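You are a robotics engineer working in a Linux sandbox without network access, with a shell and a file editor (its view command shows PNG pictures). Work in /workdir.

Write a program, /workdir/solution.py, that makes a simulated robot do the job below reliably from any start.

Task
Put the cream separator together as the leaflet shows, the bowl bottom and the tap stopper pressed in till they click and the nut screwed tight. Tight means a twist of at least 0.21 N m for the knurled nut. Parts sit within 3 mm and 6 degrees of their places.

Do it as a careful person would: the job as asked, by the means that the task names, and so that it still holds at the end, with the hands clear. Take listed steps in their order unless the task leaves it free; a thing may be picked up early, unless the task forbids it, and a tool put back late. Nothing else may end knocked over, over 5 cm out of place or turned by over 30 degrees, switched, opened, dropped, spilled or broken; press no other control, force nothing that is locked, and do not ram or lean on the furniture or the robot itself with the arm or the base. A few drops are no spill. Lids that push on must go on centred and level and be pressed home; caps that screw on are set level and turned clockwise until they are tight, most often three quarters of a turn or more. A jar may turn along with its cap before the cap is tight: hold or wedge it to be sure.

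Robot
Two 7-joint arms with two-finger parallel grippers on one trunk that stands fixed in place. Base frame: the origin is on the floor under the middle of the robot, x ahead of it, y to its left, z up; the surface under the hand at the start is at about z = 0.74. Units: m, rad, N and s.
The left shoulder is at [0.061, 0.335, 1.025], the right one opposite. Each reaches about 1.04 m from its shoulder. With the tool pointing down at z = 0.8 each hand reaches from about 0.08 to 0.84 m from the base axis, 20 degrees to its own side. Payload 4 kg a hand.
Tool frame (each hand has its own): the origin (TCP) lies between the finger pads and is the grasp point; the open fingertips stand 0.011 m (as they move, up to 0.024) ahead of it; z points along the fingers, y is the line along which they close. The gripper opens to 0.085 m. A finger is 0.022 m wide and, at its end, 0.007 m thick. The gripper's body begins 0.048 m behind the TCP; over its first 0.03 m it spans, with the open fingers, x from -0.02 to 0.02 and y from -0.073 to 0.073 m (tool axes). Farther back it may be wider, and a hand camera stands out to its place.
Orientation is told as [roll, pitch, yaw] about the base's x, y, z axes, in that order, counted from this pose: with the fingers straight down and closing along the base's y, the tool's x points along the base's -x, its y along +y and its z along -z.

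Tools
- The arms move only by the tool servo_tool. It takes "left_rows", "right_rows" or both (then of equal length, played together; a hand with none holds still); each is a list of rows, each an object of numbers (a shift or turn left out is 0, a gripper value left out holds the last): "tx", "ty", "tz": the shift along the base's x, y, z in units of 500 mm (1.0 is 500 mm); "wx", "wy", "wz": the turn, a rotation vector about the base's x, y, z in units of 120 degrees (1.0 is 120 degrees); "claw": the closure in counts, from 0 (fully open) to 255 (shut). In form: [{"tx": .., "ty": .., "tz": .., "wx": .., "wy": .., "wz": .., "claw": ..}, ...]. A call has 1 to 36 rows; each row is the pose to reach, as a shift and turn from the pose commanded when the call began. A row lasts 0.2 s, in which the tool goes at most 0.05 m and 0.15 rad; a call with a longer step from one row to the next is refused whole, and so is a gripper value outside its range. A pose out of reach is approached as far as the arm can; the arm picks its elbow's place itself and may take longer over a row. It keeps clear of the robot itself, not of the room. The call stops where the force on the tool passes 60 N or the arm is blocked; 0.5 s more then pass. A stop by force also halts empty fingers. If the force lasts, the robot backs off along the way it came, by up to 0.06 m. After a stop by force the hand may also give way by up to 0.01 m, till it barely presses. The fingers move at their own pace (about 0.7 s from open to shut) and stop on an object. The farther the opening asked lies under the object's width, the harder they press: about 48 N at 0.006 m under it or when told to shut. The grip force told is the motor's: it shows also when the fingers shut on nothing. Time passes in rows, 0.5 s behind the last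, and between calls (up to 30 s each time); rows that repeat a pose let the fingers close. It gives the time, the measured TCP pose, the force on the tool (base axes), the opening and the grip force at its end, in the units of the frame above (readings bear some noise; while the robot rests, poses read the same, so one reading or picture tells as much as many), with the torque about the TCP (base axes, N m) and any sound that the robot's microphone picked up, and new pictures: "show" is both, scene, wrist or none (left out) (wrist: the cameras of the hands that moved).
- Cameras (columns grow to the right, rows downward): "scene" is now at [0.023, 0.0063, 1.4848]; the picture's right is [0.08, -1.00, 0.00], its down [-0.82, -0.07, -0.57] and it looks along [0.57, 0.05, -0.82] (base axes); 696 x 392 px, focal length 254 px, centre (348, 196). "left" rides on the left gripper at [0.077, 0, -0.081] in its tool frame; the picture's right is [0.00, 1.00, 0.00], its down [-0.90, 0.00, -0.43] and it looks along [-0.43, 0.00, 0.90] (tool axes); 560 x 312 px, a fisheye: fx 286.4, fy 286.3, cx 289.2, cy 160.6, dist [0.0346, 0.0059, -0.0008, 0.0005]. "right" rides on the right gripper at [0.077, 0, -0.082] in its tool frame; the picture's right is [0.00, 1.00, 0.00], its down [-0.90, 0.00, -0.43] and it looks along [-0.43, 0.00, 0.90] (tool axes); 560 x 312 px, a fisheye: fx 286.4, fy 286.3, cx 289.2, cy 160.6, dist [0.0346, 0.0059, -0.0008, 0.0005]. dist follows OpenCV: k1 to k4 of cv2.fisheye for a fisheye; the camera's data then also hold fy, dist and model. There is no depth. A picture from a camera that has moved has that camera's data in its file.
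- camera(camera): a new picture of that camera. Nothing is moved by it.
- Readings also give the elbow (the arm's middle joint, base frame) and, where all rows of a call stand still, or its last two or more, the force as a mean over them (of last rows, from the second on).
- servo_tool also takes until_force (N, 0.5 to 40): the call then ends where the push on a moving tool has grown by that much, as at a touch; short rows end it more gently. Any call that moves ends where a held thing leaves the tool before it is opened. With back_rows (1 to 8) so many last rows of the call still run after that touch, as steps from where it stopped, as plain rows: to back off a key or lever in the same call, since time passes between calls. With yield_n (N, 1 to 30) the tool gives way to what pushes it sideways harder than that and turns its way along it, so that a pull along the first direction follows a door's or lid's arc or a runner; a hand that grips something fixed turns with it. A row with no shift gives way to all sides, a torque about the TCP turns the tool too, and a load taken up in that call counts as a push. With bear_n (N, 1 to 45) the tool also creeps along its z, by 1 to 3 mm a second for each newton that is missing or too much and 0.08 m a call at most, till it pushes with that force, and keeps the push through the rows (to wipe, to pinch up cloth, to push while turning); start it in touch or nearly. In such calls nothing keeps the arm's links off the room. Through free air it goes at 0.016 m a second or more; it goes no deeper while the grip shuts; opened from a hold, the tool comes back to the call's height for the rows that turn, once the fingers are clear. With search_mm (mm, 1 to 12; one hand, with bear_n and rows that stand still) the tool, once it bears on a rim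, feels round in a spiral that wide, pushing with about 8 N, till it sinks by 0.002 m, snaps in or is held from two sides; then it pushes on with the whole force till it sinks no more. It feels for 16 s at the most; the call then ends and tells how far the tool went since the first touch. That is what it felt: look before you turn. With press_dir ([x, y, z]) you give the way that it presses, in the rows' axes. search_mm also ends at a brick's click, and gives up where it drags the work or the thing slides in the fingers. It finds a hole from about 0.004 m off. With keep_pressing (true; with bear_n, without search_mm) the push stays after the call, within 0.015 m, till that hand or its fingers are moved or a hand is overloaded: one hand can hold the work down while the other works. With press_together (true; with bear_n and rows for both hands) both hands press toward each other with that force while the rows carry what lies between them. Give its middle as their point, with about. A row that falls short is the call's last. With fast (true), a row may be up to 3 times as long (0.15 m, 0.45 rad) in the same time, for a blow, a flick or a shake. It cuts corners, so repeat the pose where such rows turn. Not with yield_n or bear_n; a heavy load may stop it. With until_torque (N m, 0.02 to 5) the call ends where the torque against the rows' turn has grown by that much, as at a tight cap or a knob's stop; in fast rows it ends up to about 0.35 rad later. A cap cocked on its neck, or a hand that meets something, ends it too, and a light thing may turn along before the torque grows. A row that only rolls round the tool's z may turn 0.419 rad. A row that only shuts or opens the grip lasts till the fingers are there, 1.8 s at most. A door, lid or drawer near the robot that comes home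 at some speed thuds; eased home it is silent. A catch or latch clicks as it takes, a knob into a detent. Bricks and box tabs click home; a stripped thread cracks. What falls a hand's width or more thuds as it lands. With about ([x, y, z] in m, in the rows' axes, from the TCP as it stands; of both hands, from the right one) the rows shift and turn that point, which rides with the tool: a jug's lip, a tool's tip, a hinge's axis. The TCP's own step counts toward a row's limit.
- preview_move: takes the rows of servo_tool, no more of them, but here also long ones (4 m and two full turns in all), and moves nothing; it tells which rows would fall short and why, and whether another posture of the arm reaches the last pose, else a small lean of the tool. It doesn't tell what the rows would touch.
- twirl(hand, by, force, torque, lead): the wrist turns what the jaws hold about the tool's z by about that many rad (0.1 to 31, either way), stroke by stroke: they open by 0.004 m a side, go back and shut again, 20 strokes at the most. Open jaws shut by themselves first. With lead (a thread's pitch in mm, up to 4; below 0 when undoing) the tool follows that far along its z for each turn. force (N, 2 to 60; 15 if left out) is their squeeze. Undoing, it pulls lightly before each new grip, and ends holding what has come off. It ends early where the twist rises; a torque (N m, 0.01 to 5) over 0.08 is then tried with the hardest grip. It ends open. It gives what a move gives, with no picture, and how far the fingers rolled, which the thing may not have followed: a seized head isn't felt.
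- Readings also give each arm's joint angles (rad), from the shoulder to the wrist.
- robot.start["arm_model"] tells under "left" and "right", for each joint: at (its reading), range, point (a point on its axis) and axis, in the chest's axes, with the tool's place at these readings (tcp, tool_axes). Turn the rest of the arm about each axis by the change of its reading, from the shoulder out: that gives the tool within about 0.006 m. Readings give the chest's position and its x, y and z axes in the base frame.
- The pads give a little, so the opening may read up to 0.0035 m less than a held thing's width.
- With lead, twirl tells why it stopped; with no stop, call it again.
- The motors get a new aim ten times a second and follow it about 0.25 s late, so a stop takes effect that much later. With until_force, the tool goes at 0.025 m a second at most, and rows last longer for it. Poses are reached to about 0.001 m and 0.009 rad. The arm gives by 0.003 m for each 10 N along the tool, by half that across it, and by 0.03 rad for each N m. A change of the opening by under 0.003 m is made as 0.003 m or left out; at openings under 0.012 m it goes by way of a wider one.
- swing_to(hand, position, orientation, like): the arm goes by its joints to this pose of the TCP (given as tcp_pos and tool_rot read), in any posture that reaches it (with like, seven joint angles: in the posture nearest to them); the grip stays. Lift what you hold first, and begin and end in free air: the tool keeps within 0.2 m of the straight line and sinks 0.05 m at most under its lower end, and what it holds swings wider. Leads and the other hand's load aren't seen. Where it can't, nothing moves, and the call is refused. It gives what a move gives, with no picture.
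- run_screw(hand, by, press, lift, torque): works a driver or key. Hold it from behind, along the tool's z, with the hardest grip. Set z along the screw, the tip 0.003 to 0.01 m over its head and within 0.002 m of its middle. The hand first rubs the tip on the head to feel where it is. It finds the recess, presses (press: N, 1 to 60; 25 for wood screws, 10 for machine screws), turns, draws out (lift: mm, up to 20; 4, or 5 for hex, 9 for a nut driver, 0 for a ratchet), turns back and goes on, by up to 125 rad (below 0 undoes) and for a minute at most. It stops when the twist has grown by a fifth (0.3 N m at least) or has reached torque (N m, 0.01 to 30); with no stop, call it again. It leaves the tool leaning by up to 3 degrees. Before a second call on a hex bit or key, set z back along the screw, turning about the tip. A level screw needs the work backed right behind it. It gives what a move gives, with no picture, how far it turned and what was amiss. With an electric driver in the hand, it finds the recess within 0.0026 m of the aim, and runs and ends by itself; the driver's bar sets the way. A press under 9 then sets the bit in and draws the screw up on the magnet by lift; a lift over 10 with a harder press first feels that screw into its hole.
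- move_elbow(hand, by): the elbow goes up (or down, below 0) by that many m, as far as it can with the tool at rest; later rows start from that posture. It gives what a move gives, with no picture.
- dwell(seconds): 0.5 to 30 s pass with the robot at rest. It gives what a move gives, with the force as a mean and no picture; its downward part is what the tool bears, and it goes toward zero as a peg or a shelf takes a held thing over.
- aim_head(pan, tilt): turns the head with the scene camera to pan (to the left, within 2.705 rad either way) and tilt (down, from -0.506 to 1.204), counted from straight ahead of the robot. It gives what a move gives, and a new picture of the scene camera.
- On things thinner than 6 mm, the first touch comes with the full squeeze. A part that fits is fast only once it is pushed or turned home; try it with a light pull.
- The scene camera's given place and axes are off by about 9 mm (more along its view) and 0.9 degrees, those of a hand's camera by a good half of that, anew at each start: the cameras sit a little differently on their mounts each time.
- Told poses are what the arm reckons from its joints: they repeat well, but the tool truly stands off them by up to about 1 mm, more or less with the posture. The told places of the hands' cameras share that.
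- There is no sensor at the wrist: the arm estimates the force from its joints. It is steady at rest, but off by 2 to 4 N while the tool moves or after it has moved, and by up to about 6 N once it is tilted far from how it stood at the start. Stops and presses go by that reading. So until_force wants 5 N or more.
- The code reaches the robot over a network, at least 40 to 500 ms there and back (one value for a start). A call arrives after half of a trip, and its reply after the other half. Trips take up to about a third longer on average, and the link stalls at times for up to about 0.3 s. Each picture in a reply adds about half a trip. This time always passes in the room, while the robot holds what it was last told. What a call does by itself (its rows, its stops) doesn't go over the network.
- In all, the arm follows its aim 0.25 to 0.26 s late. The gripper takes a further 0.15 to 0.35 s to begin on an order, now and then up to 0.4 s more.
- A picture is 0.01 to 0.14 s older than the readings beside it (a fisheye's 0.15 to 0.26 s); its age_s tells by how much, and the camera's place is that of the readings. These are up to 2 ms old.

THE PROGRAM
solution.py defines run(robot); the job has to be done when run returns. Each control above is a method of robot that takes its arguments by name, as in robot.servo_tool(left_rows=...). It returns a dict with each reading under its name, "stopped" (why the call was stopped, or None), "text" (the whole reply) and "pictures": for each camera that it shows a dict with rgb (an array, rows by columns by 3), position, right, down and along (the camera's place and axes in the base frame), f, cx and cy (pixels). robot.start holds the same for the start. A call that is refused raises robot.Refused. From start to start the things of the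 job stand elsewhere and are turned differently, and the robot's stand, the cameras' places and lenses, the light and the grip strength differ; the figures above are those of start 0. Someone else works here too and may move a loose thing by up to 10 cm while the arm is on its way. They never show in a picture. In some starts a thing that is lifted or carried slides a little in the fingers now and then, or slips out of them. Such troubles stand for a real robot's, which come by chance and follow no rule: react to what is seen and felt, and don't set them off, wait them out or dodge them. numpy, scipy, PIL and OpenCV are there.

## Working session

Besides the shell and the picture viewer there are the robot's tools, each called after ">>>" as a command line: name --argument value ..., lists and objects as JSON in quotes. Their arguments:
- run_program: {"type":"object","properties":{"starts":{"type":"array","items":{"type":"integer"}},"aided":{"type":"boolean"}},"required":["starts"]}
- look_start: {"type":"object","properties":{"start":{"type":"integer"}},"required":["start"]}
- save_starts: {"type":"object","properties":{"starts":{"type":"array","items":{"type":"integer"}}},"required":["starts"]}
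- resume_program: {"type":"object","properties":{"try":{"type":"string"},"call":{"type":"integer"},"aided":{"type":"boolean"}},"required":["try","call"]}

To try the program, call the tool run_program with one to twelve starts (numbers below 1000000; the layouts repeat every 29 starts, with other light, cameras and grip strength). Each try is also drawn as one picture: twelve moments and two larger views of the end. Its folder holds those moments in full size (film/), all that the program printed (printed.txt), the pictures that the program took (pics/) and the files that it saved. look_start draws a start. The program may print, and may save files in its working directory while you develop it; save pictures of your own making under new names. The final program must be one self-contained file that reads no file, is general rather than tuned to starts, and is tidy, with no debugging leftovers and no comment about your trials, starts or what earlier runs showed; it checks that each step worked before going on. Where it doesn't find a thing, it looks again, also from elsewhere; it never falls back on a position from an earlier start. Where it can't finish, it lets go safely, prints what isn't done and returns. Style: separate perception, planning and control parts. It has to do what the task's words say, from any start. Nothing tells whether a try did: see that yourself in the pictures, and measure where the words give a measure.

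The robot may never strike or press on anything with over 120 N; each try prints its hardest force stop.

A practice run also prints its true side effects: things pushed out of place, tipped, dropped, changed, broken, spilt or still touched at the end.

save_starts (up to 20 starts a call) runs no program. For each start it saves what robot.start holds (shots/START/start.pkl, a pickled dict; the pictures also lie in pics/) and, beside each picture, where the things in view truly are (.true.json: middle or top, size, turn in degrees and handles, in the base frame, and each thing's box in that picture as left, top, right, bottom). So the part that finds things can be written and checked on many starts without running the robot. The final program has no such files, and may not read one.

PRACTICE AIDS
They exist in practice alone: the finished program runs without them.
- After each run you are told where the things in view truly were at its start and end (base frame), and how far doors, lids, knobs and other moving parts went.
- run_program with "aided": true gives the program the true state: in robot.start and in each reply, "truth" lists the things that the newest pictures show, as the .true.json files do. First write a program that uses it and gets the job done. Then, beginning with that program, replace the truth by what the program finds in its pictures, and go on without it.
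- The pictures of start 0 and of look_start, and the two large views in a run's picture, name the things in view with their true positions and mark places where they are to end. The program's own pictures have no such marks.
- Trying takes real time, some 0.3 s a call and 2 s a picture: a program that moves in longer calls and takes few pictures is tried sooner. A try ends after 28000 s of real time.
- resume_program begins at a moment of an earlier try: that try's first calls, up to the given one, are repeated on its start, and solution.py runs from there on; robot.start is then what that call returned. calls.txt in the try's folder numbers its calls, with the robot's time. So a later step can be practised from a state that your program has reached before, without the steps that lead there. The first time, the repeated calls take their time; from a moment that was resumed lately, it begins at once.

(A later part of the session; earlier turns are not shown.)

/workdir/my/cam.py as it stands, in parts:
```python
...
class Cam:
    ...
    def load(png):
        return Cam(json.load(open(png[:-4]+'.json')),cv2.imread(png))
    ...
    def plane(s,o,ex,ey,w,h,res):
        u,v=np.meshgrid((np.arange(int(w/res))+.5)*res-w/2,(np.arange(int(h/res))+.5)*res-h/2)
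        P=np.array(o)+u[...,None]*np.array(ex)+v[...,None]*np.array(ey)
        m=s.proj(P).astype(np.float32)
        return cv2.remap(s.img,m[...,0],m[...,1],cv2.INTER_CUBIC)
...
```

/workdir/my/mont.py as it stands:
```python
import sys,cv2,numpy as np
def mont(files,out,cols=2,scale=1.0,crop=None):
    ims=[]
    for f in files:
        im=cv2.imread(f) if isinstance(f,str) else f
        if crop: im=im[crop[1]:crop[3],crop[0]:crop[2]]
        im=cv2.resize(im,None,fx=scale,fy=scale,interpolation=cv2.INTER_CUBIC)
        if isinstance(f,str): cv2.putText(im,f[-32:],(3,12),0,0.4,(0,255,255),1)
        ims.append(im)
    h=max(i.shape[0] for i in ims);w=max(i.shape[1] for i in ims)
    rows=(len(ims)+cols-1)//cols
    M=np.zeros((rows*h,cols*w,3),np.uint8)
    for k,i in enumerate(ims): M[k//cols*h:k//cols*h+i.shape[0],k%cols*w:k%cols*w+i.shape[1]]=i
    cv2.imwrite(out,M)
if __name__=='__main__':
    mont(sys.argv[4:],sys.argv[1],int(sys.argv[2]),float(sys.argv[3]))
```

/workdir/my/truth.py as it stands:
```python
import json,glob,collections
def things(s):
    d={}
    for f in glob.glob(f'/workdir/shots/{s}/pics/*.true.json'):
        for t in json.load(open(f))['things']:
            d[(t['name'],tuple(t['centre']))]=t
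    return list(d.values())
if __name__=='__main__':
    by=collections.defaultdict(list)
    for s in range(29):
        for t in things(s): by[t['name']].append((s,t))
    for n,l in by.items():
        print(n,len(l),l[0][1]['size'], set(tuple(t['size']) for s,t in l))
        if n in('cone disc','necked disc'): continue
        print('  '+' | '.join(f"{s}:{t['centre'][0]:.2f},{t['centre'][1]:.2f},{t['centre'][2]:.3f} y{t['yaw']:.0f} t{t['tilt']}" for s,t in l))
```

View /workdir/my/a.png

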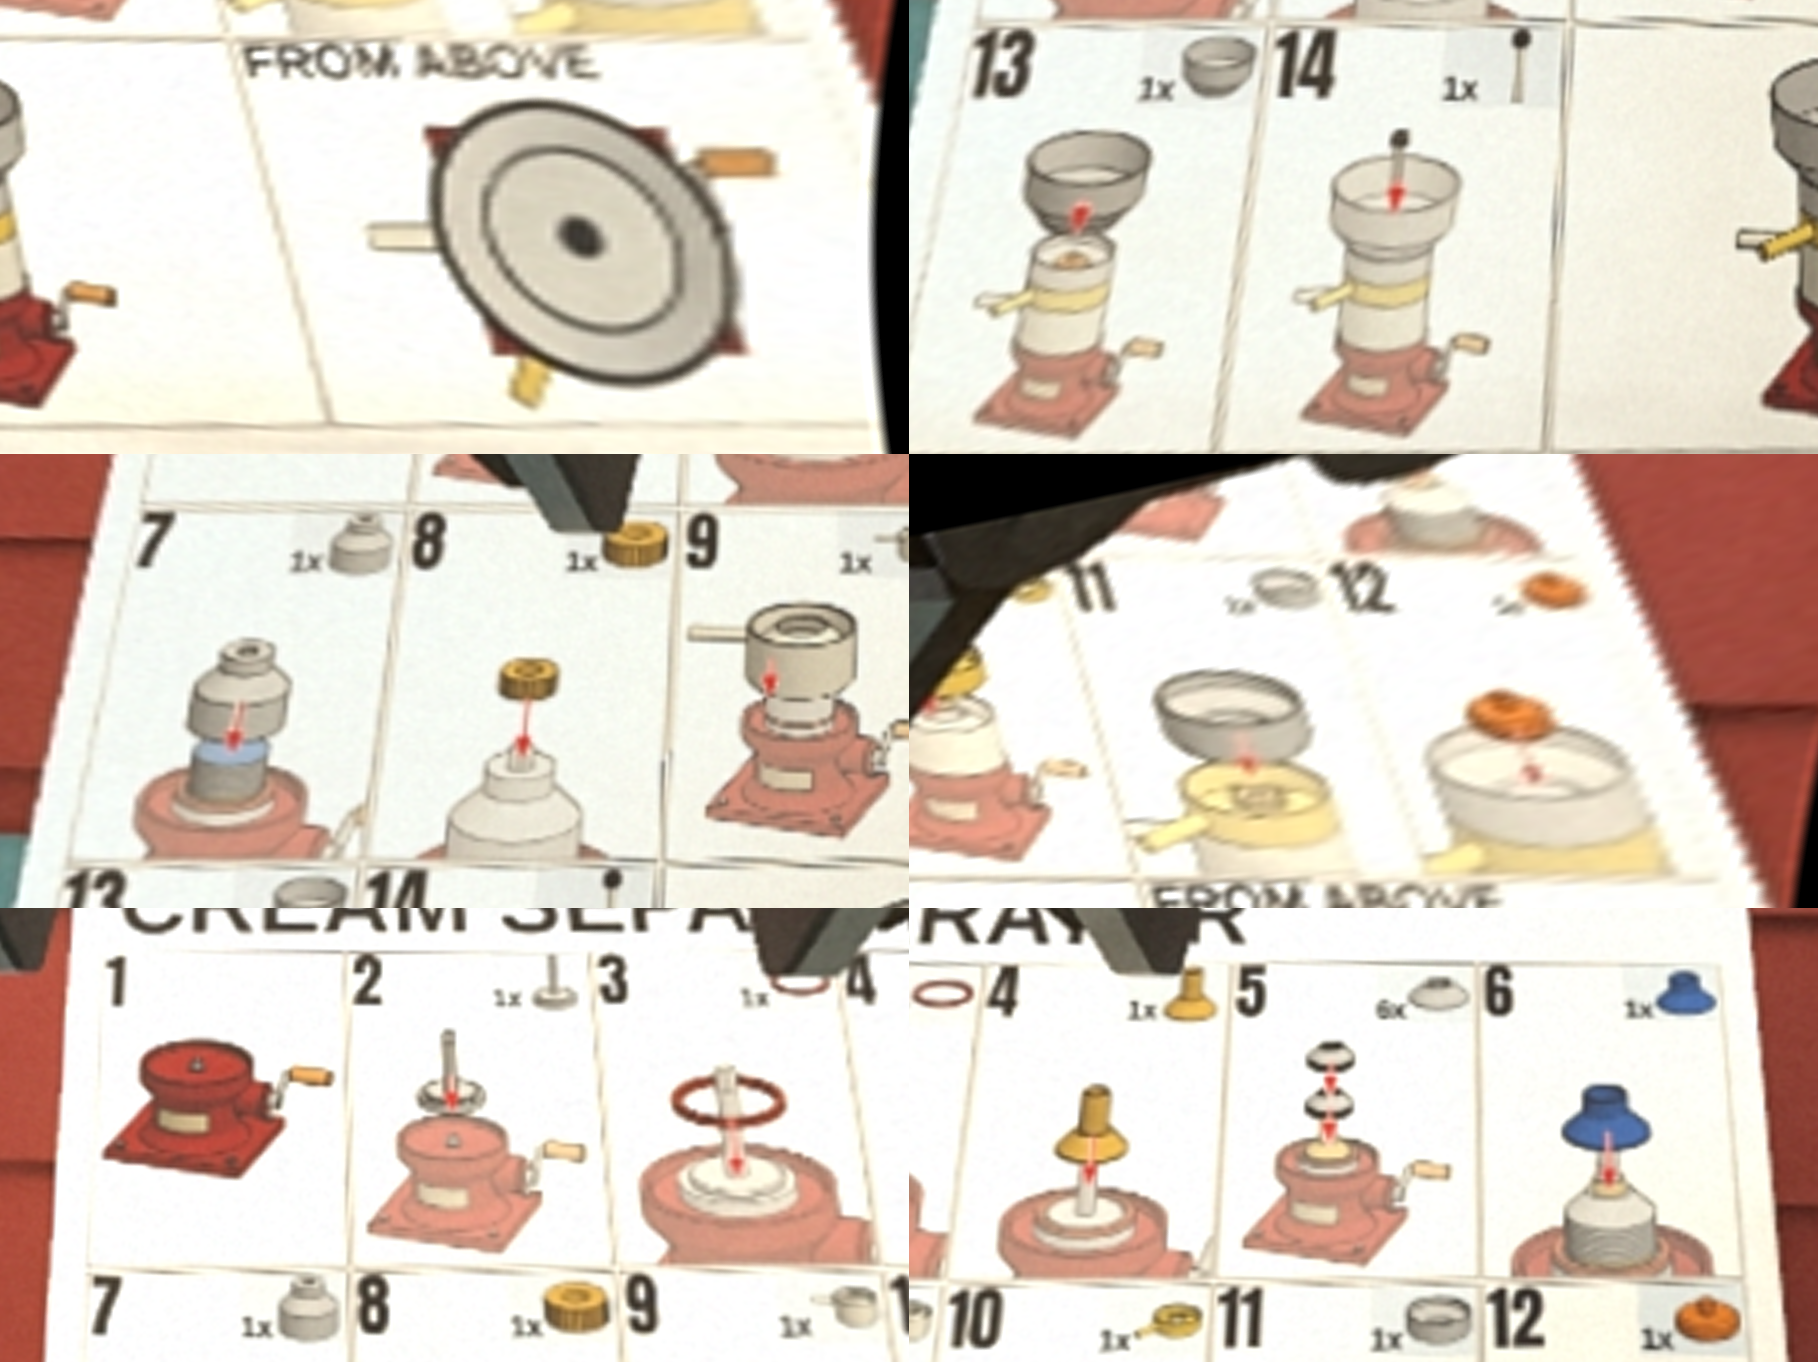

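View /workdir/my/c.png

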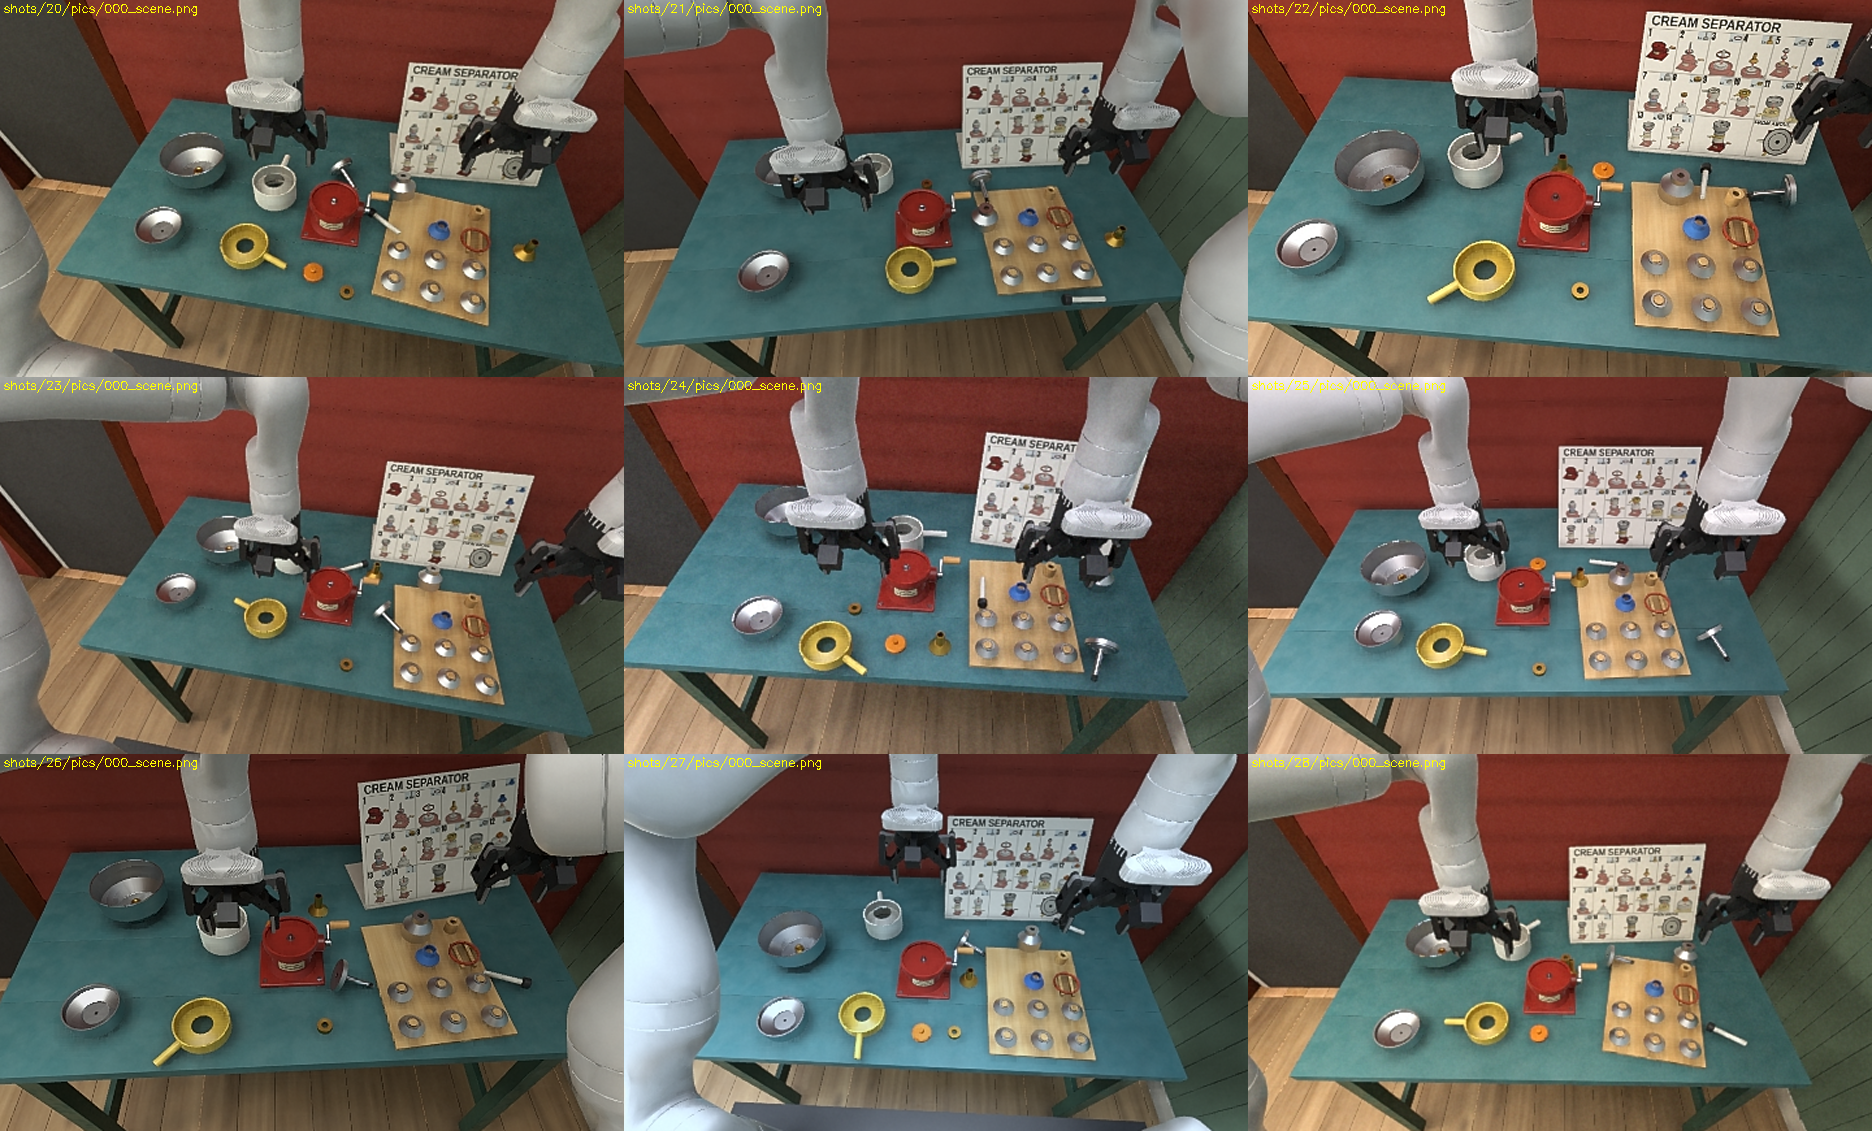

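```bash
cd /workdir; cat > my/base0.py <<'E'
import sys,pickle;sys.path.insert(0,'my')
from cam import *
from truth import things
for s in range(29):
    c=Cam.load(f'shots/{s}/pics/000_scene.png')
    im=c.plane([0.6,0,0.84],[1,0,0],[0,1,0],0.5,0.6,0.002).astype(float)
    b,g,r=im[...,0],im[...,1],im[...,2]
    red=((r>1.9*g)&(r>1.9*b)&(r>50)).astype(np.float32)
    y,x=np.mgrid[-40:41,-40:41];rr=np.hypot(x,y)*0.002
    k=(rr<0.062)*1.0-((rr>0.066)&(rr<0.078)&(x>0))*2.0
    sc=cv2.filter2D(red,-1,k.astype(np.float32));j,i=np.unravel_index(sc.argmax(),sc.shape)
    p=np.array([0.35+i*0.002,-0.3+j*0.002])
    st=pickle.load(open(f'shots/{s}/start.pkl','rb'))
    ring=[t for t in things(s) if t['name']=='rubber ring'][0]
    P=st['pictures']
    print(s,p.round(3),'dR %.3f dL %.3f'%(np.hypot(*(p-[0.06,-0.33])),np.hypot(*(p-[0.06,0.33]))),'ring-base',(np.array(ring['centre'][:2])-p).round(2),st['chest position'],P['scene']['f'],P['left']['f'],P['right']['f'],P['right']['cx'],P['right']['rgb'].shape,st['left_joint angles'][6],st['right_joint angles'][6])
E
python3 my/base0.py; python3 - <<'E'
import pickle,numpy as np
for s in (0,1,2):
    st=pickle.load(open(f'/workdir/shots/{s}/start.pkl','rb'))
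    for h in('left','right'):
        m=st['arm_model'][h];P=np.array(m['point']+[m['tcp']])
        print(h,np.linalg.norm(np.diff(P,axis=0),axis=1).round(4),np.linalg.norm(P[3]-P[1]).round(4),np.linalg.norm(P[5]-P[3]).round(4))
        c=st['pictures'][h];print(np.array(c['position'])-st[h+'_tcp_pos'],c['along'],c['right'],st[h+'_tool_rot'],c['dist'])
E
```

```text
0 [0.564 0.002] dR 0.604 dL 0.601 ring-base [-0.01 -0.4 ] [0.0001, -0.0001, 1.0247] 254.4 286.4 286.4 289.2 (312, 560, 3) 2.477 -2.588
1 [ 0.658 -0.044] dR 0.663 dL 0.705 ring-base [ 0.06 -0.44] [-0.0, 0.0, 1.0248] 241.4 286.4 286.4 289.2 (312, 560, 3) 2.485 -2.606
2 [0.55  0.108] dR 0.657 dL 0.538 ring-base [-0.03 -0.39] [-0.0001, 0.0001, 1.0248] 316.0 286.4 286.4 289.2 (312, 560, 3) 2.573 2.522
3 [0.646 0.018] dR 0.682 dL 0.664 ring-base [ 0.03 -0.4 ] [-0.0002, -0.0001, 1.0249] 253.7 286.4 286.4 289.2 (312, 560, 3) 2.513 2.463
4 [0.594 0.018] dR 0.637 dL 0.618 ring-base [ 0.03 -0.44] [-0.0001, 0.0001, 1.0249] 323.3 286.4 286.4 289.2 (312, 560, 3) 2.466 -2.602
5 [ 0.526 -0.062] dR 0.538 dL 0.609 ring-base [-0.02 -0.38] [-0.0, -0.0, 1.0247] 234.0 286.4 286.4 289.2 (312, 560, 3) 2.51 -2.606
6 [ 0.574 -0.03 ] dR 0.595 dL 0.628 ring-base [-0.02 -0.44] [-0.0001, 0.0001, 1.0246] 319.2 286.4 286.4 289.2 (312, 560, 3) 2.538 -2.74
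7 [0.564 0.016] dR 0.611 dL 0.594 ring-base [-0.   -0.42] [0.0, 0.0001, 1.0249] 291.6 286.4 286.4 289.2 (312, 560, 3) 2.466 2.463
8 [0.526 0.042] dR 0.596 dL 0.548 ring-base [-0.01 -0.38] [-0.0001, 0.0, 1.0247] 260.2 286.4 286.4 289.2 (312, 560, 3) 2.529 -2.669
9 [0.572 0.032] dR 0.627 dL 0.592 ring-base [ 0.04 -0.39] [-0.0001, -0.0001, 1.0248] 244.8 286.4 286.4 289.2 (312, 560, 3) 2.414 2.412
10 [ 0.506 -0.048] dR 0.528 dL 0.585 ring-base [ 0.03 -0.4 ] [0.0, -0.0002, 1.0247] 323.6 286.4 286.4 289.2 (312, 560, 3) 2.232 -2.731
11 [0.546 0.056] dR 0.621 dL 0.558 ring-base [ 0.04 -0.42] [-0.0, -0.0001, 1.0248] 259.4 286.4 286.4 289.2 (312, 560, 3) 2.506 2.522
12 [0.664 0.04 ] dR 0.708 dL 0.670 ring-base [ 0.   -0.39] [0.0001, -0.0001, 1.0247] 249.5 286.4 286.4 289.2 (312, 560, 3) 2.513 2.522
13 [ 0.588 -0.102] dR 0.575 dL 0.682 ring-base [-0.02 -0.38] [0.0001, 0.0001, 1.0249] 296.8 286.4 286.4 289.2 (312, 560, 3) 2.327 -2.594
14 [0.696 0.046] dR 0.739 dL 0.697 ring-base [-0.04 -0.41] [-0.0001, -0.0, 1.0248] 250.2 286.4 286.4 289.2 (312, 560, 3) 2.627 2.578
15 [0.624 0.   ] dR 0.653 dL 0.653 ring-base [-0.02 -0.38] [-0.0002, 0.0002, 1.025] 271.3 286.4 286.4 289.2 (312, 560, 3) 2.471 -2.58
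16 [0.558 0.094] dR 0.654 dL 0.551 ring-base [ 0.01 -0.38] [0.0, 0.0001, 1.0249] 279.0 286.4 286.4 289.2 (312, 560, 3) 2.482 2.48
17 [ 0.554 -0.058] dR 0.564 dL 0.628 ring-base [ 0.03 -0.4 ] [-0.0001, -0.0, 1.0248] 265.4 286.4 286.4 289.2 (312, 560, 3) 2.423 -2.621
18 [0.634 0.052] dR 0.689 dL 0.638 ring-base [-0.02 -0.39] [-0.0, -0.0001, 1.0247] 254.5 286.4 286.4 289.2 (312, 560, 3) 2.567 2.482
19 [0.556 0.056] dR 0.628 dL 0.567 ring-base [ 0.01 -0.39] [-0.0, 0.0001, 1.0247] 252.9 286.4 286.4 289.2 (312, 560, 3) 2.512 2.457
20 [0.576 0.044] dR 0.637 dL 0.590 ring-base [-0.01 -0.36] [0.0, 0.0002, 1.0249] 263.6 286.4 286.4 289.2 (312, 560, 3) 2.496 2.473
21 [ 0.63  -0.032] dR 0.643 dL 0.675 ring-base [-0.01 -0.4 ] [0.0001, 0.0, 1.0247] 257.8 286.4 286.4 289.2 (312, 560, 3) 2.429 -2.705
22 [0.53  0.058] dR 0.609 dL 0.543 ring-base [-0.01 -0.39] [0.0, 0.0001, 1.0248] 313.4 286.4 286.4 289.2 (312, 560, 3) 2.417 -2.627
23 [0.608 0.068] dR 0.677 dL 0.607 ring-base [ 0.   -0.43] [0.0, -0.0001, 1.025] 240.7 286.4 286.4 289.2 (312, 560, 3) 2.403 2.534
24 [0.672 0.106] dR 0.751 dL 0.652 ring-base [-0.   -0.39] [0.0, -0.0, 1.0248] 282.0 286.4 286.4 289.2 (312, 560, 3) 2.522 2.546
25 [0.622 0.094] dR 0.704 dL 0.610 ring-base [-0.   -0.37] [0.0001, -0.0, 1.0247] 262.6 286.4 286.4 289.2 (312, 560, 3) 2.587 2.335
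26 [0.628 0.012] dR 0.663 dL 0.651 ring-base [-0.01 -0.42] [0.0, -0.0001, 1.0247] 312.8 286.4 286.4 289.2 (312, 560, 3) 2.443 -2.594
27 [0.532 0.048] dR 0.605 dL 0.550 ring-base [-0.02 -0.4 ] [-0.0001, -0.0, 1.0247] 236.2 286.4 286.4 289.2 (312, 560, 3) 2.505 2.45
28 [0.558 0.03 ] dR 0.614 dL 0.581 ring-base [ 0.01 -0.38] [0.0001, 0.0001, 1.0248] 237.9 286.4 286.4 289.2 (312, 560, 3) 2.531 2.532
left [0.1285 0.2105 0.2105 0.2084 0.1059 0.1674 0.1421] 0.4208 0.3144
[-0.0766 -0.0002  0.0816] [ 4.298e-01  2.000e-04 -9.029e-01] [-5.e-04  1.e+00 -2.e-04] [0.0, 0.002, 0.002] [ 0.0346  0.0059 -0.0008  0.0005]
right [0.1285 0.2105 0.2105 0.2085 0.1059 0.1674 0.1421] 0.4209 0.3144
[-0.0767 -0.0007  0.0804] [ 4.306e-01 -7.000e-04 -9.025e-01] [ 3.e-04  1.e+00 -6.e-04] [0.0, 0.0, 0.0] [ 0.0346  0.0059 -0.0008  0.0005]
left [0.1285 0.2105 0.2105 0.2085 0.106  0.1675 0.142 ] 0.4208 0.3145
[-7.69e-02 -1.00e-04  8.17e-02] [ 0.4303  0.0012 -0.9027] [-1.9e-03  1.0e+00  6.0e-04] [0.002, 0.0, 0.0] [ 0.0346  0.0059 -0.0008  0.0005]
right [0.1285 0.2105 0.2105 0.2086 0.1059 0.1675 0.142 ] 0.4208 0.3145
[-0.0765  0.0009  0.0803] [ 4.310e-01 -7.000e-04 -9.024e-01] [-8.0e-04  1.0e+00 -1.3e-03] [0.0, 0.0, 0.0] [ 0.0346  0.0059 -0.0008  0.0005]
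left [0.1285 0.2104 0.2105 0.2085 0.1059 0.1674 0.1421] 0.4207 0.3144
[-7.69e-02 -1.00e-04  8.14e-02] [ 4.297e-01  9.000e-04 -9.030e-01] [0.    1.    0.001] [0.0, 0.0, 0.0] [ 0.0346  0.0059 -0.0008  0.0005]
right [0.1285 0.2105 0.2105 0.2086 0.1059 0.1674 0.1421] 0.4209 0.3144
[-0.0775  0.0003  0.0805] [ 0.4314  0.0014 -0.9021] [5.0e-04 1.0e+00 1.8e-03] [0.002, -0.002, 0.0] [ 0.0346  0.0059 -0.0008  0.0005]
```

```bash
cd /workdir; cat > my/lib1.py <<'E'
import numpy as np, cv2, time, os, sys, pickle
from scipy.spatial.transform import Rotation as Rot
np.set_printoptions(precision=4,suppress=True,linewidth=160)
R0=np.diag([-1.,1.,-1.])
D=np.radians
def rpy2R(r): return Rot.from_euler('xyz',r).as_matrix()@R0
def R2rpy(R): return Rot.from_matrix(R@R0).as_euler('xyz')
def ori(yaw,lean=0): 
    "yaw deg; lean deg>0: fingers point away from camera side"
    return rpy2R([0,-D(lean),D(yaw)])
LOG=[]
class Bot:
    def __init__(s,robot):
        s.robot=robot;s.r=robot.start;s.L=Arm(s,'left');s.R=Arm(s,'right');s.n=0
    def call(s,name,**kw):
        s.r=getattr(s.robot,name)(**kw);return s.r
    def truth(s,name):
        return [t for t in s.r.get('truth',[]) if t['name']==name]
    def keep(s,tag):
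        for cam,pic in s.r.get('pictures',{}).items():
            d={k:v for k,v in s.r.items() if k not in('pictures','text')};d['pic']=pic;d['cam']=cam;d['tag']=tag
            pickle.dump(d,open('v_%03d_%s_%s.pkl'%(s.n,tag,cam),'wb'))
        s.n+=1
class Arm:
    def __init__(s,bot,hand):
        s.bot=bot;s.hand=hand;s.sync()
    def sync(s): s.cp=s.p;s.cR=s.R
    def get(s,k): return np.array(s.bot.r[s.hand+'_'+k],float)
    @property
    def p(s): return s.get('tcp_pos')
    @property
    def R(s): return rpy2R(s.get('tool_rot'))
    def say(s,w=''):
        r=s.bot.r
        print(s.hand[0].upper(),w,'p',s.p,'err',((s.p-s.cp)*1000).round(1),(Rot.from_matrix(s.R@s.cR.T).as_rotvec()*1000).round(0),'F',s.get('force'),'T',s.get('ft_torque'),'gap',s.get('finger_gap'),s.get('grasp_force'),'t',r['time'],r['stopped'] or '',r.get('sound',''))
    def play(s,poses,claw=None,**kw):
        rows=[]
        for p,R in poses:
            a=(p-s.cp)/0.5;b=Rot.from_matrix(R@s.cR.T).as_rotvec()/D(120)
            r=dict(zip(('tx','ty','tz','wx','wy','wz'),map(float,np.r_[a,b])))
            if claw is not None:r['claw']=claw
            rows.append(r)
        r=s.bot.call('servo_tool',**{s.hand+'_rows':rows},**kw)
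        s.cp,s.cR=poses[-1]
        return r
    def go(s,p,R=None,claw=None,step=0.045,turn=None,hold=0,**kw):
        if R is None:R=s.cR
        p=np.array(p,float);d=p-s.cp
        z0,z1=s.cR[:,2],R[:,2];ax=np.cross(z0,z1);an=np.arctan2(np.linalg.norm(ax),z0@z1);sw=ax/(np.linalg.norm(ax)+1e-12)*an
        M=(Rot.from_rotvec(sw).as_matrix()@s.cR).T@R;tw=np.arctan2(M[1,0],M[0,0])
        q=s.get('joint angles')[6];sg=1 if s.hand=='left' else -1
        c=[tw+k*2*np.pi for k in(-1,0,1)]
        if abs(tw)>0.5: tw=min(c,key=lambda t:abs(t)+100*max(0,abs(q+sg*t)-2.95))
        n=int(max(1,np.ceil(np.linalg.norm(d)/step),np.ceil(np.hypot(an,tw)/0.14)))
        poses=[(s.cp+d*i/n,Rot.from_rotvec(sw*i/n).as_matrix()@s.cR@Rot.from_rotvec([0,0,tw*i/n]).as_matrix()) for i in range(1,n+1)]+[(p,R)]*hold
        m=20 if abs(tw)+an>2.8 else 36
        while poses:
            k=dict(kw)
            if len(poses)>m:k.pop('show',None)
            r=s.play(poses[:m],claw,**k);poses=poses[m:]
            if r['stopped']:break
        s.say('go')
        if r['stopped'] or 'bear_n' in kw or np.linalg.norm(s.p-s.cp)>0.006: print('   >>',r['text'].replace('\n',' | ')[:400]);s.sync()
        return r
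    def grip(s,claw,**kw):
        r=s.play([(s.cp,s.cR)],claw,**kw);s.say('grip %d'%claw);return r
    def view(s,T,yaw,lean,ahead,tag,off=0):
        R=ori(yaw,lean);s.go(np.array(T)-R[:,2]*ahead-R[:,0]*off,R,show='wrist',hold=1);s.bot.keep(tag)
E
cat > solution.py <<'E'
import sys;sys.path.insert(0,'/workdir/my')
from lib1 import *
def run(robot):
    B=Bot(robot);L,R=B.L,B.R
    B.keep('start')
    base=np.array([0.564,0.002,0.85])
    for y,l,a in((0,0,0.15),(0,0,0.07),(0,25,0.08),(0,45,0.08),(80,0,0.1),(80,25,0.1),(170,0,0.08),(170,-25,0.12)):
        L.view(base,y,l,a,'base'); print(L.get('joint angles'))
    for n,T in(('cream',[0.47,0.146,0.775]),('chamber',[0.43,0.329,0.78]),('tank',[0.66,0.465,0.84])):
        L.go(L.cp*[1,1,0]+[0,0,1.0])
        for y,l,a in((170,-25,0.09),(0,0,0.08),(0,30,0.11)):
            L.view(T,y,l,a,n)
    L.go(L.cp*[1,1,0]+[0,0,1.0])
    L.view([0.812,0.104,0.81],-15,30,0.1,'skim');L.view([0.812,0.104,0.81],165,-25,0.09,'skim')
    L.view([0.695,0.097,0.79],165,-25,0.07,'distr');L.view([0.695,0.097,0.79],-30,25,0.08,'distr')
    L.go([0.5,0.3,1.05]);L.go([0.45,0.45,1.1],ori(0))
    for y,l,a in((0,0,0.15),(0,0,0.07),(0,25,0.08),(80,0,0.1),(80,25,0.1),(170,0,0.08),(190,-25,0.12),(260,0,0.1)):
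        R.view(base,y,l,a,'base'); print(R.get('joint angles'))
    for n,T in(('bottom',[0.412,-0.06,0.79]),('nut',[0.36,-0.08,0.76]),('disc',[0.466,-0.308,0.775]),('ring',[0.552,-0.355,0.77]),('stopper',[0.66,-0.42,0.77]),('hood',[0.706,-0.307,0.8]),('float',[0.72,-0.131,0.78])):
        R.go(R.cp*[1,1,0]+[0,0,0.97])
        for y,l,a in(((190,-25,0.07),(90,25,0.07)) if T[0]<0.5 else ((190,-25,0.07),(0,25,0.07))):
            R.view(T,y,l,a,n)
    R.go(R.cp*[1,1,0]+[0,0,1.0])
E
```

```text
(no output)
```

>>> run_program --starts '[0]' --aided true

```text
start 0: the program ran to its end; ended at 176 s after 71 calls; force stops 0; side effects: none; picture: runs/005_start0/film.png
truly, at the start (base frame, m): rubber ring middle [0.552, -0.4, 0.762], turned -91.0 degrees; milk distributor middle [0.695, 0.097, 0.765], turned -69.0 degrees; cone disc middle [0.38, -0.216, 0.77], turned -91.0 degrees; cone disc middle [0.378, -0.306, 0.77], turned -91.0 degrees; cone disc middle [0.376, -0.396, 0.77], turned -91.0 degrees; cone disc middle [0.468, -0.218, 0.77], turned -91.0 degrees; cone disc middle [0.466, -0.308, 0.77], turned -91.0 degrees; cone disc middle [0.464, -0.398, 0.77], turned -91.0 degrees; necked disc middle [0.554, -0.31, 0.776], turned -91.0 degrees; bowl hood middle [0.706, -0.307, 0.777], turned 7.0 degrees; skim milk spout middle [0.847, 0.098, 0.774], turned 170.0 degrees; cream spout middle [0.486, 0.167, 0.758], turned 177.0 degrees; float chamber middle [0.43, 0.329, 0.76], turned 94.0 degrees; milk tank middle [0.66, 0.465, 0.786], turned 3.0 degrees; milk float middle [0.72, -0.131, 0.752], turned -86.0 degrees; bowl bottom middle [0.412, -0.06, 0.762], turned -150.0 degrees
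truly, at the end (base frame, m): rubber ring middle [0.552, -0.4, 0.762], turned -91.0 degrees; milk distributor middle [0.695, 0.097, 0.765], turned -69.0 degrees; cone disc middle [0.38, -0.216, 0.77], turned -91.0 degrees; cone disc middle [0.378, -0.306, 0.77], turned -91.0 degrees; cone disc middle [0.376, -0.396, 0.77], turned -91.0 degrees; cone disc middle [0.468, -0.218, 0.77], turned -91.0 degrees; cone disc middle [0.466, -0.308, 0.77], turned -91.0 degrees; cone disc middle [0.464, -0.398, 0.77], turned -91.0 degrees; necked disc middle [0.554, -0.31, 0.776], turned -91.0 degrees; bowl hood middle [0.706, -0.307, 0.777], turned 7.0 degrees; skim milk spout middle [0.847, 0.098, 0.774], turned 170.0 degrees; cream spout middle [0.486, 0.167, 0.758], turned 177.0 degrees; float chamber middle [0.43, 0.329, 0.76], turned 94.0 degrees; milk tank middle [0.66, 0.465, 0.786], turned 3.0 degrees; milk float middle [0.72, -0.131, 0.752], turned -86.0 degrees; bowl bottom middle [0.412, -0.06, 0.762], turned -150.0 degrees
rr [-0.3 -0.1  0.1] [-5.  0. -2.] F [-2.4 -1.7 -0.3] T [ 0.05 -0.32 -0.1 ] gap 0.0851 0.0 t 106.8  
R go p [ 0.3306 -0.0854  0.8233] err [-0.3 -0.3 -0.1] [ 1. -4.  2.] F [-2.  -1.5  0.3] T [ 0.14 -0.14  0.09] gap 0.0851 0.1 t 110.4  
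R go p [ 0.3603 -0.1102  0.8238] err [ 0.3 -0.6  0.4] [2. 2. 1.] F [-2.2 -0.7 -1.6] T [ 0.24 -0.22 -0.05] gap 0.0851 0.0 t 114.0  
R go p [ 0.3596 -0.1107  0.9701] err [-0.4 -1.1  0.1] [-1. -2.  0.] F [-1.9 -1.7 -1.1] T [ 0.22 -0.1  -0.1 ] gap 0.0851 0.0 t 115.4  
R go p [ 0.4367 -0.3138  0.838 ] err [-0.2 -0.7 -0.4] [ 2. -3.  0.] F [-1.1 -0.9  0.5] T [ 0.13 -0.06  0.13] gap 0.0851 0.1 t 119.0  
R go p [ 0.466  -0.338   0.8388] err [ 0.  -0.4  0.4] [-3.  4.  2.] F [-0.1 -1.7 -0.1] T [0.13 0.02 0.07] gap 0.0851 0.0 t 122.6  
R go p [ 0.4657 -0.3381  0.9696] err [-0.3 -0.5 -0.4] [-7. -0.  0.] F [-1.9 -1.9 -0.6] T [ 0.28 -0.16 -0.1 ] gap 0.0851 0.1 t 123.8  
R go p [ 0.5234 -0.3604  0.8336] err [ 0.5 -0.3  0.2] [ 2. -0.  3.] F [-1.3 -1.9 -0.2] T [ 0.17 -0.03  0.13] gap 0.0851 0.1 t 127.3  
R go p [ 0.5221 -0.3555  0.8337] err [-0.3 -0.5  0.3] [ 0.  3. -4.] F [-1.9 -1.3 -0.2] T [ 0.18 -0.14  0.13] gap 0.0851 0.1 t 133.6  
R go p [ 0.5222 -0.3548  0.9701] err [-0.2  0.2  0.1] [ 0.  5. -2.] F [-2.1 -1.4 -0.3] T [ 0.1  -0.3   0.06] gap 0.0851 0.1 t 135.3  
R go p [ 0.6314 -0.4251  0.8332] err [ 0.5  0.  -0.2] [-2. -1. -1.] F [-3.1 -0.7  1.3] T [ 0.   -0.14 -0.1 ] gap 0.0851 0.1 t 141.5  
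R go p [ 0.6302 -0.4199  0.8328] err [-0.2  0.1 -0.6] [ 5. -1.  0.] F [-2.4 -2.   1.9] T [ 0.22 -0.08  0.08] gap 0.0851 0.2 t 147.8  
R go p [ 0.631  -0.4199  0.9705] err [0.6 0.1 0.5] [4. 3. 2.] F [-2.3 -1.  -1.2] T [ 0.21 -0.25  0.05] gap 0.0851 0.0 t 149.3  
R go p [ 0.6768 -0.3122  0.8632] err [-0.1 -0.1 -0.2] [-0.  1.  0.] F [-3.3 -3.3  1.3] T [ 0.25 -0.22  0.26] gap 0.0851 0.0 t 155.4  
R go p [ 0.6762 -0.307   0.8636] err [-0.2  0.   0.2] [ 0. -1.  2.] F [-2.1 -2.7  1.2] T [ 0.39 -0.02  0.21] gap 0.0851 0.2 t 161.7  
R go p [ 0.6754 -0.3072  0.97  ] err [-1.  -0.2  0. ] [ 0. -1.  2.] F [-2.  -1.1 -0.3] T [ 0.16 -0.08 -0.07] gap 0.0851 0.1 t 162.9  
R go p [ 0.6908 -0.1365  0.8434] err [-0.1 -0.4 -0. ] [ 0. -2. -1.] F [-2.1 -1.9 -0.2] T [ 0.29 -0.19  0.14] gap 0.0851 0.1 t 169.2  
R go p [ 0.6906 -0.1313  0.8435] err [ 0.2 -0.3  0.1] [ 4.  7. -3.] F [-1.5 -1.1  0. ] T [ 0.14 -0.01  0.12] gap 0.0851 0.1 t 175.0  
R go p [ 0.69   -0.131   0.9999] err [-0.4  0.  -0.1] [ 4.  3. -2.] F [-1.9 -1.8 -0.2] T [ 0.21 -0.1   0.05] gap 0.0851 0.1 t 176.4
```

```bash
cd /workdir; cat >> my/cam.py <<'E'
import pickle,glob
from scipy.spatial.transform import Rotation as Rot
R0=np.diag([-1.,1.,-1.])
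def rpy2R(r): return Rot.from_euler('xyz',r).as_matrix()@R0
def loadv(f):
    d=pickle.load(open(f,'rb'));c=Cam(d['pic'],np.ascontiguousarray(d['pic']['rgb'][...,::-1]));c.d=d;c.name=f.split('/')[-1][2:-4];c.hand=d['cam']
    if c.hand!='scene':
        c.tp=np.array(d[c.hand+'_tcp_pos']);c.tR=rpy2R(d[c.hand+'_tool_rot'])
    return c
def views(run,pat='*'): return [loadv(f) for f in sorted(glob.glob(f'/workdir/runs/{run}/v_{pat}.pkl'))]
E
grep -n ">>" runs/005_start0/printed.txt | cut -c1-300; python3 -c "
import sys,glob;sys.path.insert(0,'my')
from mont import *
from cam import *
V=[v for v in views('005_start0') if v.hand!='scene']
for v in V[::4]: print(v.name,((v.p-v.tp)@v.tR*1000).round(2),(v.M@v.tR)[2].round(4),(v.M@v.tR)[0].round(4),v.d[v.hand+'_joint angles'])
def lab(v):
    im=v.img.copy();cv2.putText(im,v.name,(3,12),0,0.45,(0,255,255),1);return im
mont([lab(v) for v in V if v.hand=='left'][1:],'my/a.png',4,0.88)
mont([lab(v) for v in V if v.hand=='right'][7:],'my/b.png',4,0.88)
"
```

```text
25:   >> time: 42.0 | left_tcp_pos: [0.3891, 0.3292, 0.8719] | left_tool_rot: [-0.002, -0.387, 0.003] | left_force: [1.3, -0.1, -1.5] | left_ft_torque: [-0.01, -0.08, -0.05] | left_finger_gap: 0.0851 | left_grasp_force: 0.1 | left_joint angles: [0.986, 0.304, 1.23, 2.534, -1.304, 0.367, -1.756] | le
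38:   >> time: 82.0 | left_tcp_pos: [0.4502, 0.4491, 1.0998] | left_tool_rot: [0.003, 0.004, -0.005] | left_force: [1.4, 0.0, -1.3] | left_ft_torque: [0.0, 0.09, -0.08] | left_finger_gap: 0.0851 | left_grasp_force: 0.1 | left_joint angles: [2.012, -0.857, 1.248, 1.449, 0.859, 1.899, 2.587] | left_el
000_start_left [ 7.676e+01 -5.000e-02 -8.145e+01] [-4.316e-01 -7.000e-04  9.021e-01] [-1.5e-03  1.0e+00  1.0e-04] [0.258, 0.62, -0.464, 1.075, 0.264, 1.503, 2.477]
003_base_left [ 76.69  -0.37 -81.29] [-4.311e-01  9.000e-04  9.023e-01] [-0.     1.    -0.001] [0.604, 0.555, -0.244, 1.646, 0.663, 0.744, 1.895]
007_base_left [ 7.681e+01 -7.000e-02 -8.150e+01] [-4.291e-01  7.000e-04  9.032e-01] [ 2.e-04  1.e+00 -6.e-04] [0.735, 0.798, 0.349, 1.056, -0.251, 1.328, -0.25]
011_cream_left [ 76.67  -0.15 -81.51] [-4.310e-01  1.000e-04  9.023e-01] [2.e-04 1.e+00 0.e+00] [0.571, 0.346, -0.213, 2.358, 1.48, 0.426, 1.002]
015_tank_left [ 76.83   0.29 -81.4 ] [-4.298e-01  8.000e-04  9.029e-01] [-5.0e-04  1.0e+00 -1.1e-03] [2.023, -0.948, 1.789, 1.705, 1.094, 0.895, -0.319]
019_skim_left [ 7.720e+01  1.000e-02 -8.159e+01] [-4.297e-01  1.000e-04  9.030e-01] [-1.e-04  1.e+00 -2.e-04] [2.944, -1.292, 1.649, 1.107, 1.553, 1.276, -0.672]
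023_base_right [ 76.41  -0.4  -80.3 ] [-4.314e-01  3.000e-04  9.021e-01] [-1.e-04  1.e+00 -4.e-04] [1.044, 1.401, 2.025, 1.098, -1.628, 2.049, -3.056]
027_base_right [ 77.4    0.63 -80.49] [-4.310e-01 -9.000e-04  9.023e-01] [-4.e-04  1.e+00  8.e-04] [1.065, 1.077, 1.382, 1.066, -1.051, 1.653, -0.199]
031_bottom_right [ 77.85  -0.64 -80.82] [-4.306e-01 -6.000e-04  9.026e-01] [-0.e+00  1.e+00  6.e-04] [0.93, 0.62, 0.899, 2.096, -1.183, 1.005, -0.846]
035_disc_right [ 77.74  -0.36 -80.88] [-0.4298 -0.002   0.9029] [-6.0e-04  1.0e+00  1.9e-03] [-0.215, 0.607, 0.166, 1.892, -0.639, 0.925, -0.749]
039_stopper_right [ 77.16  -0.91 -80.31] [-4.300e-01  7.000e-04  9.028e-01] [ 5.e-04  1.e+00 -6.e-04] [0.192, 0.71, 0.606, 1.841, -1.173, 0.515, -1.925]
043_float_right [ 77.52  -0.4  -80.55] [-4.314e-01 -8.000e-04  9.022e-01] [-4.e-04  1.e+00  7.e-04] [0.098, 0.846, -0.497, 1.463, 0.913, 0.668, 2.096]
```

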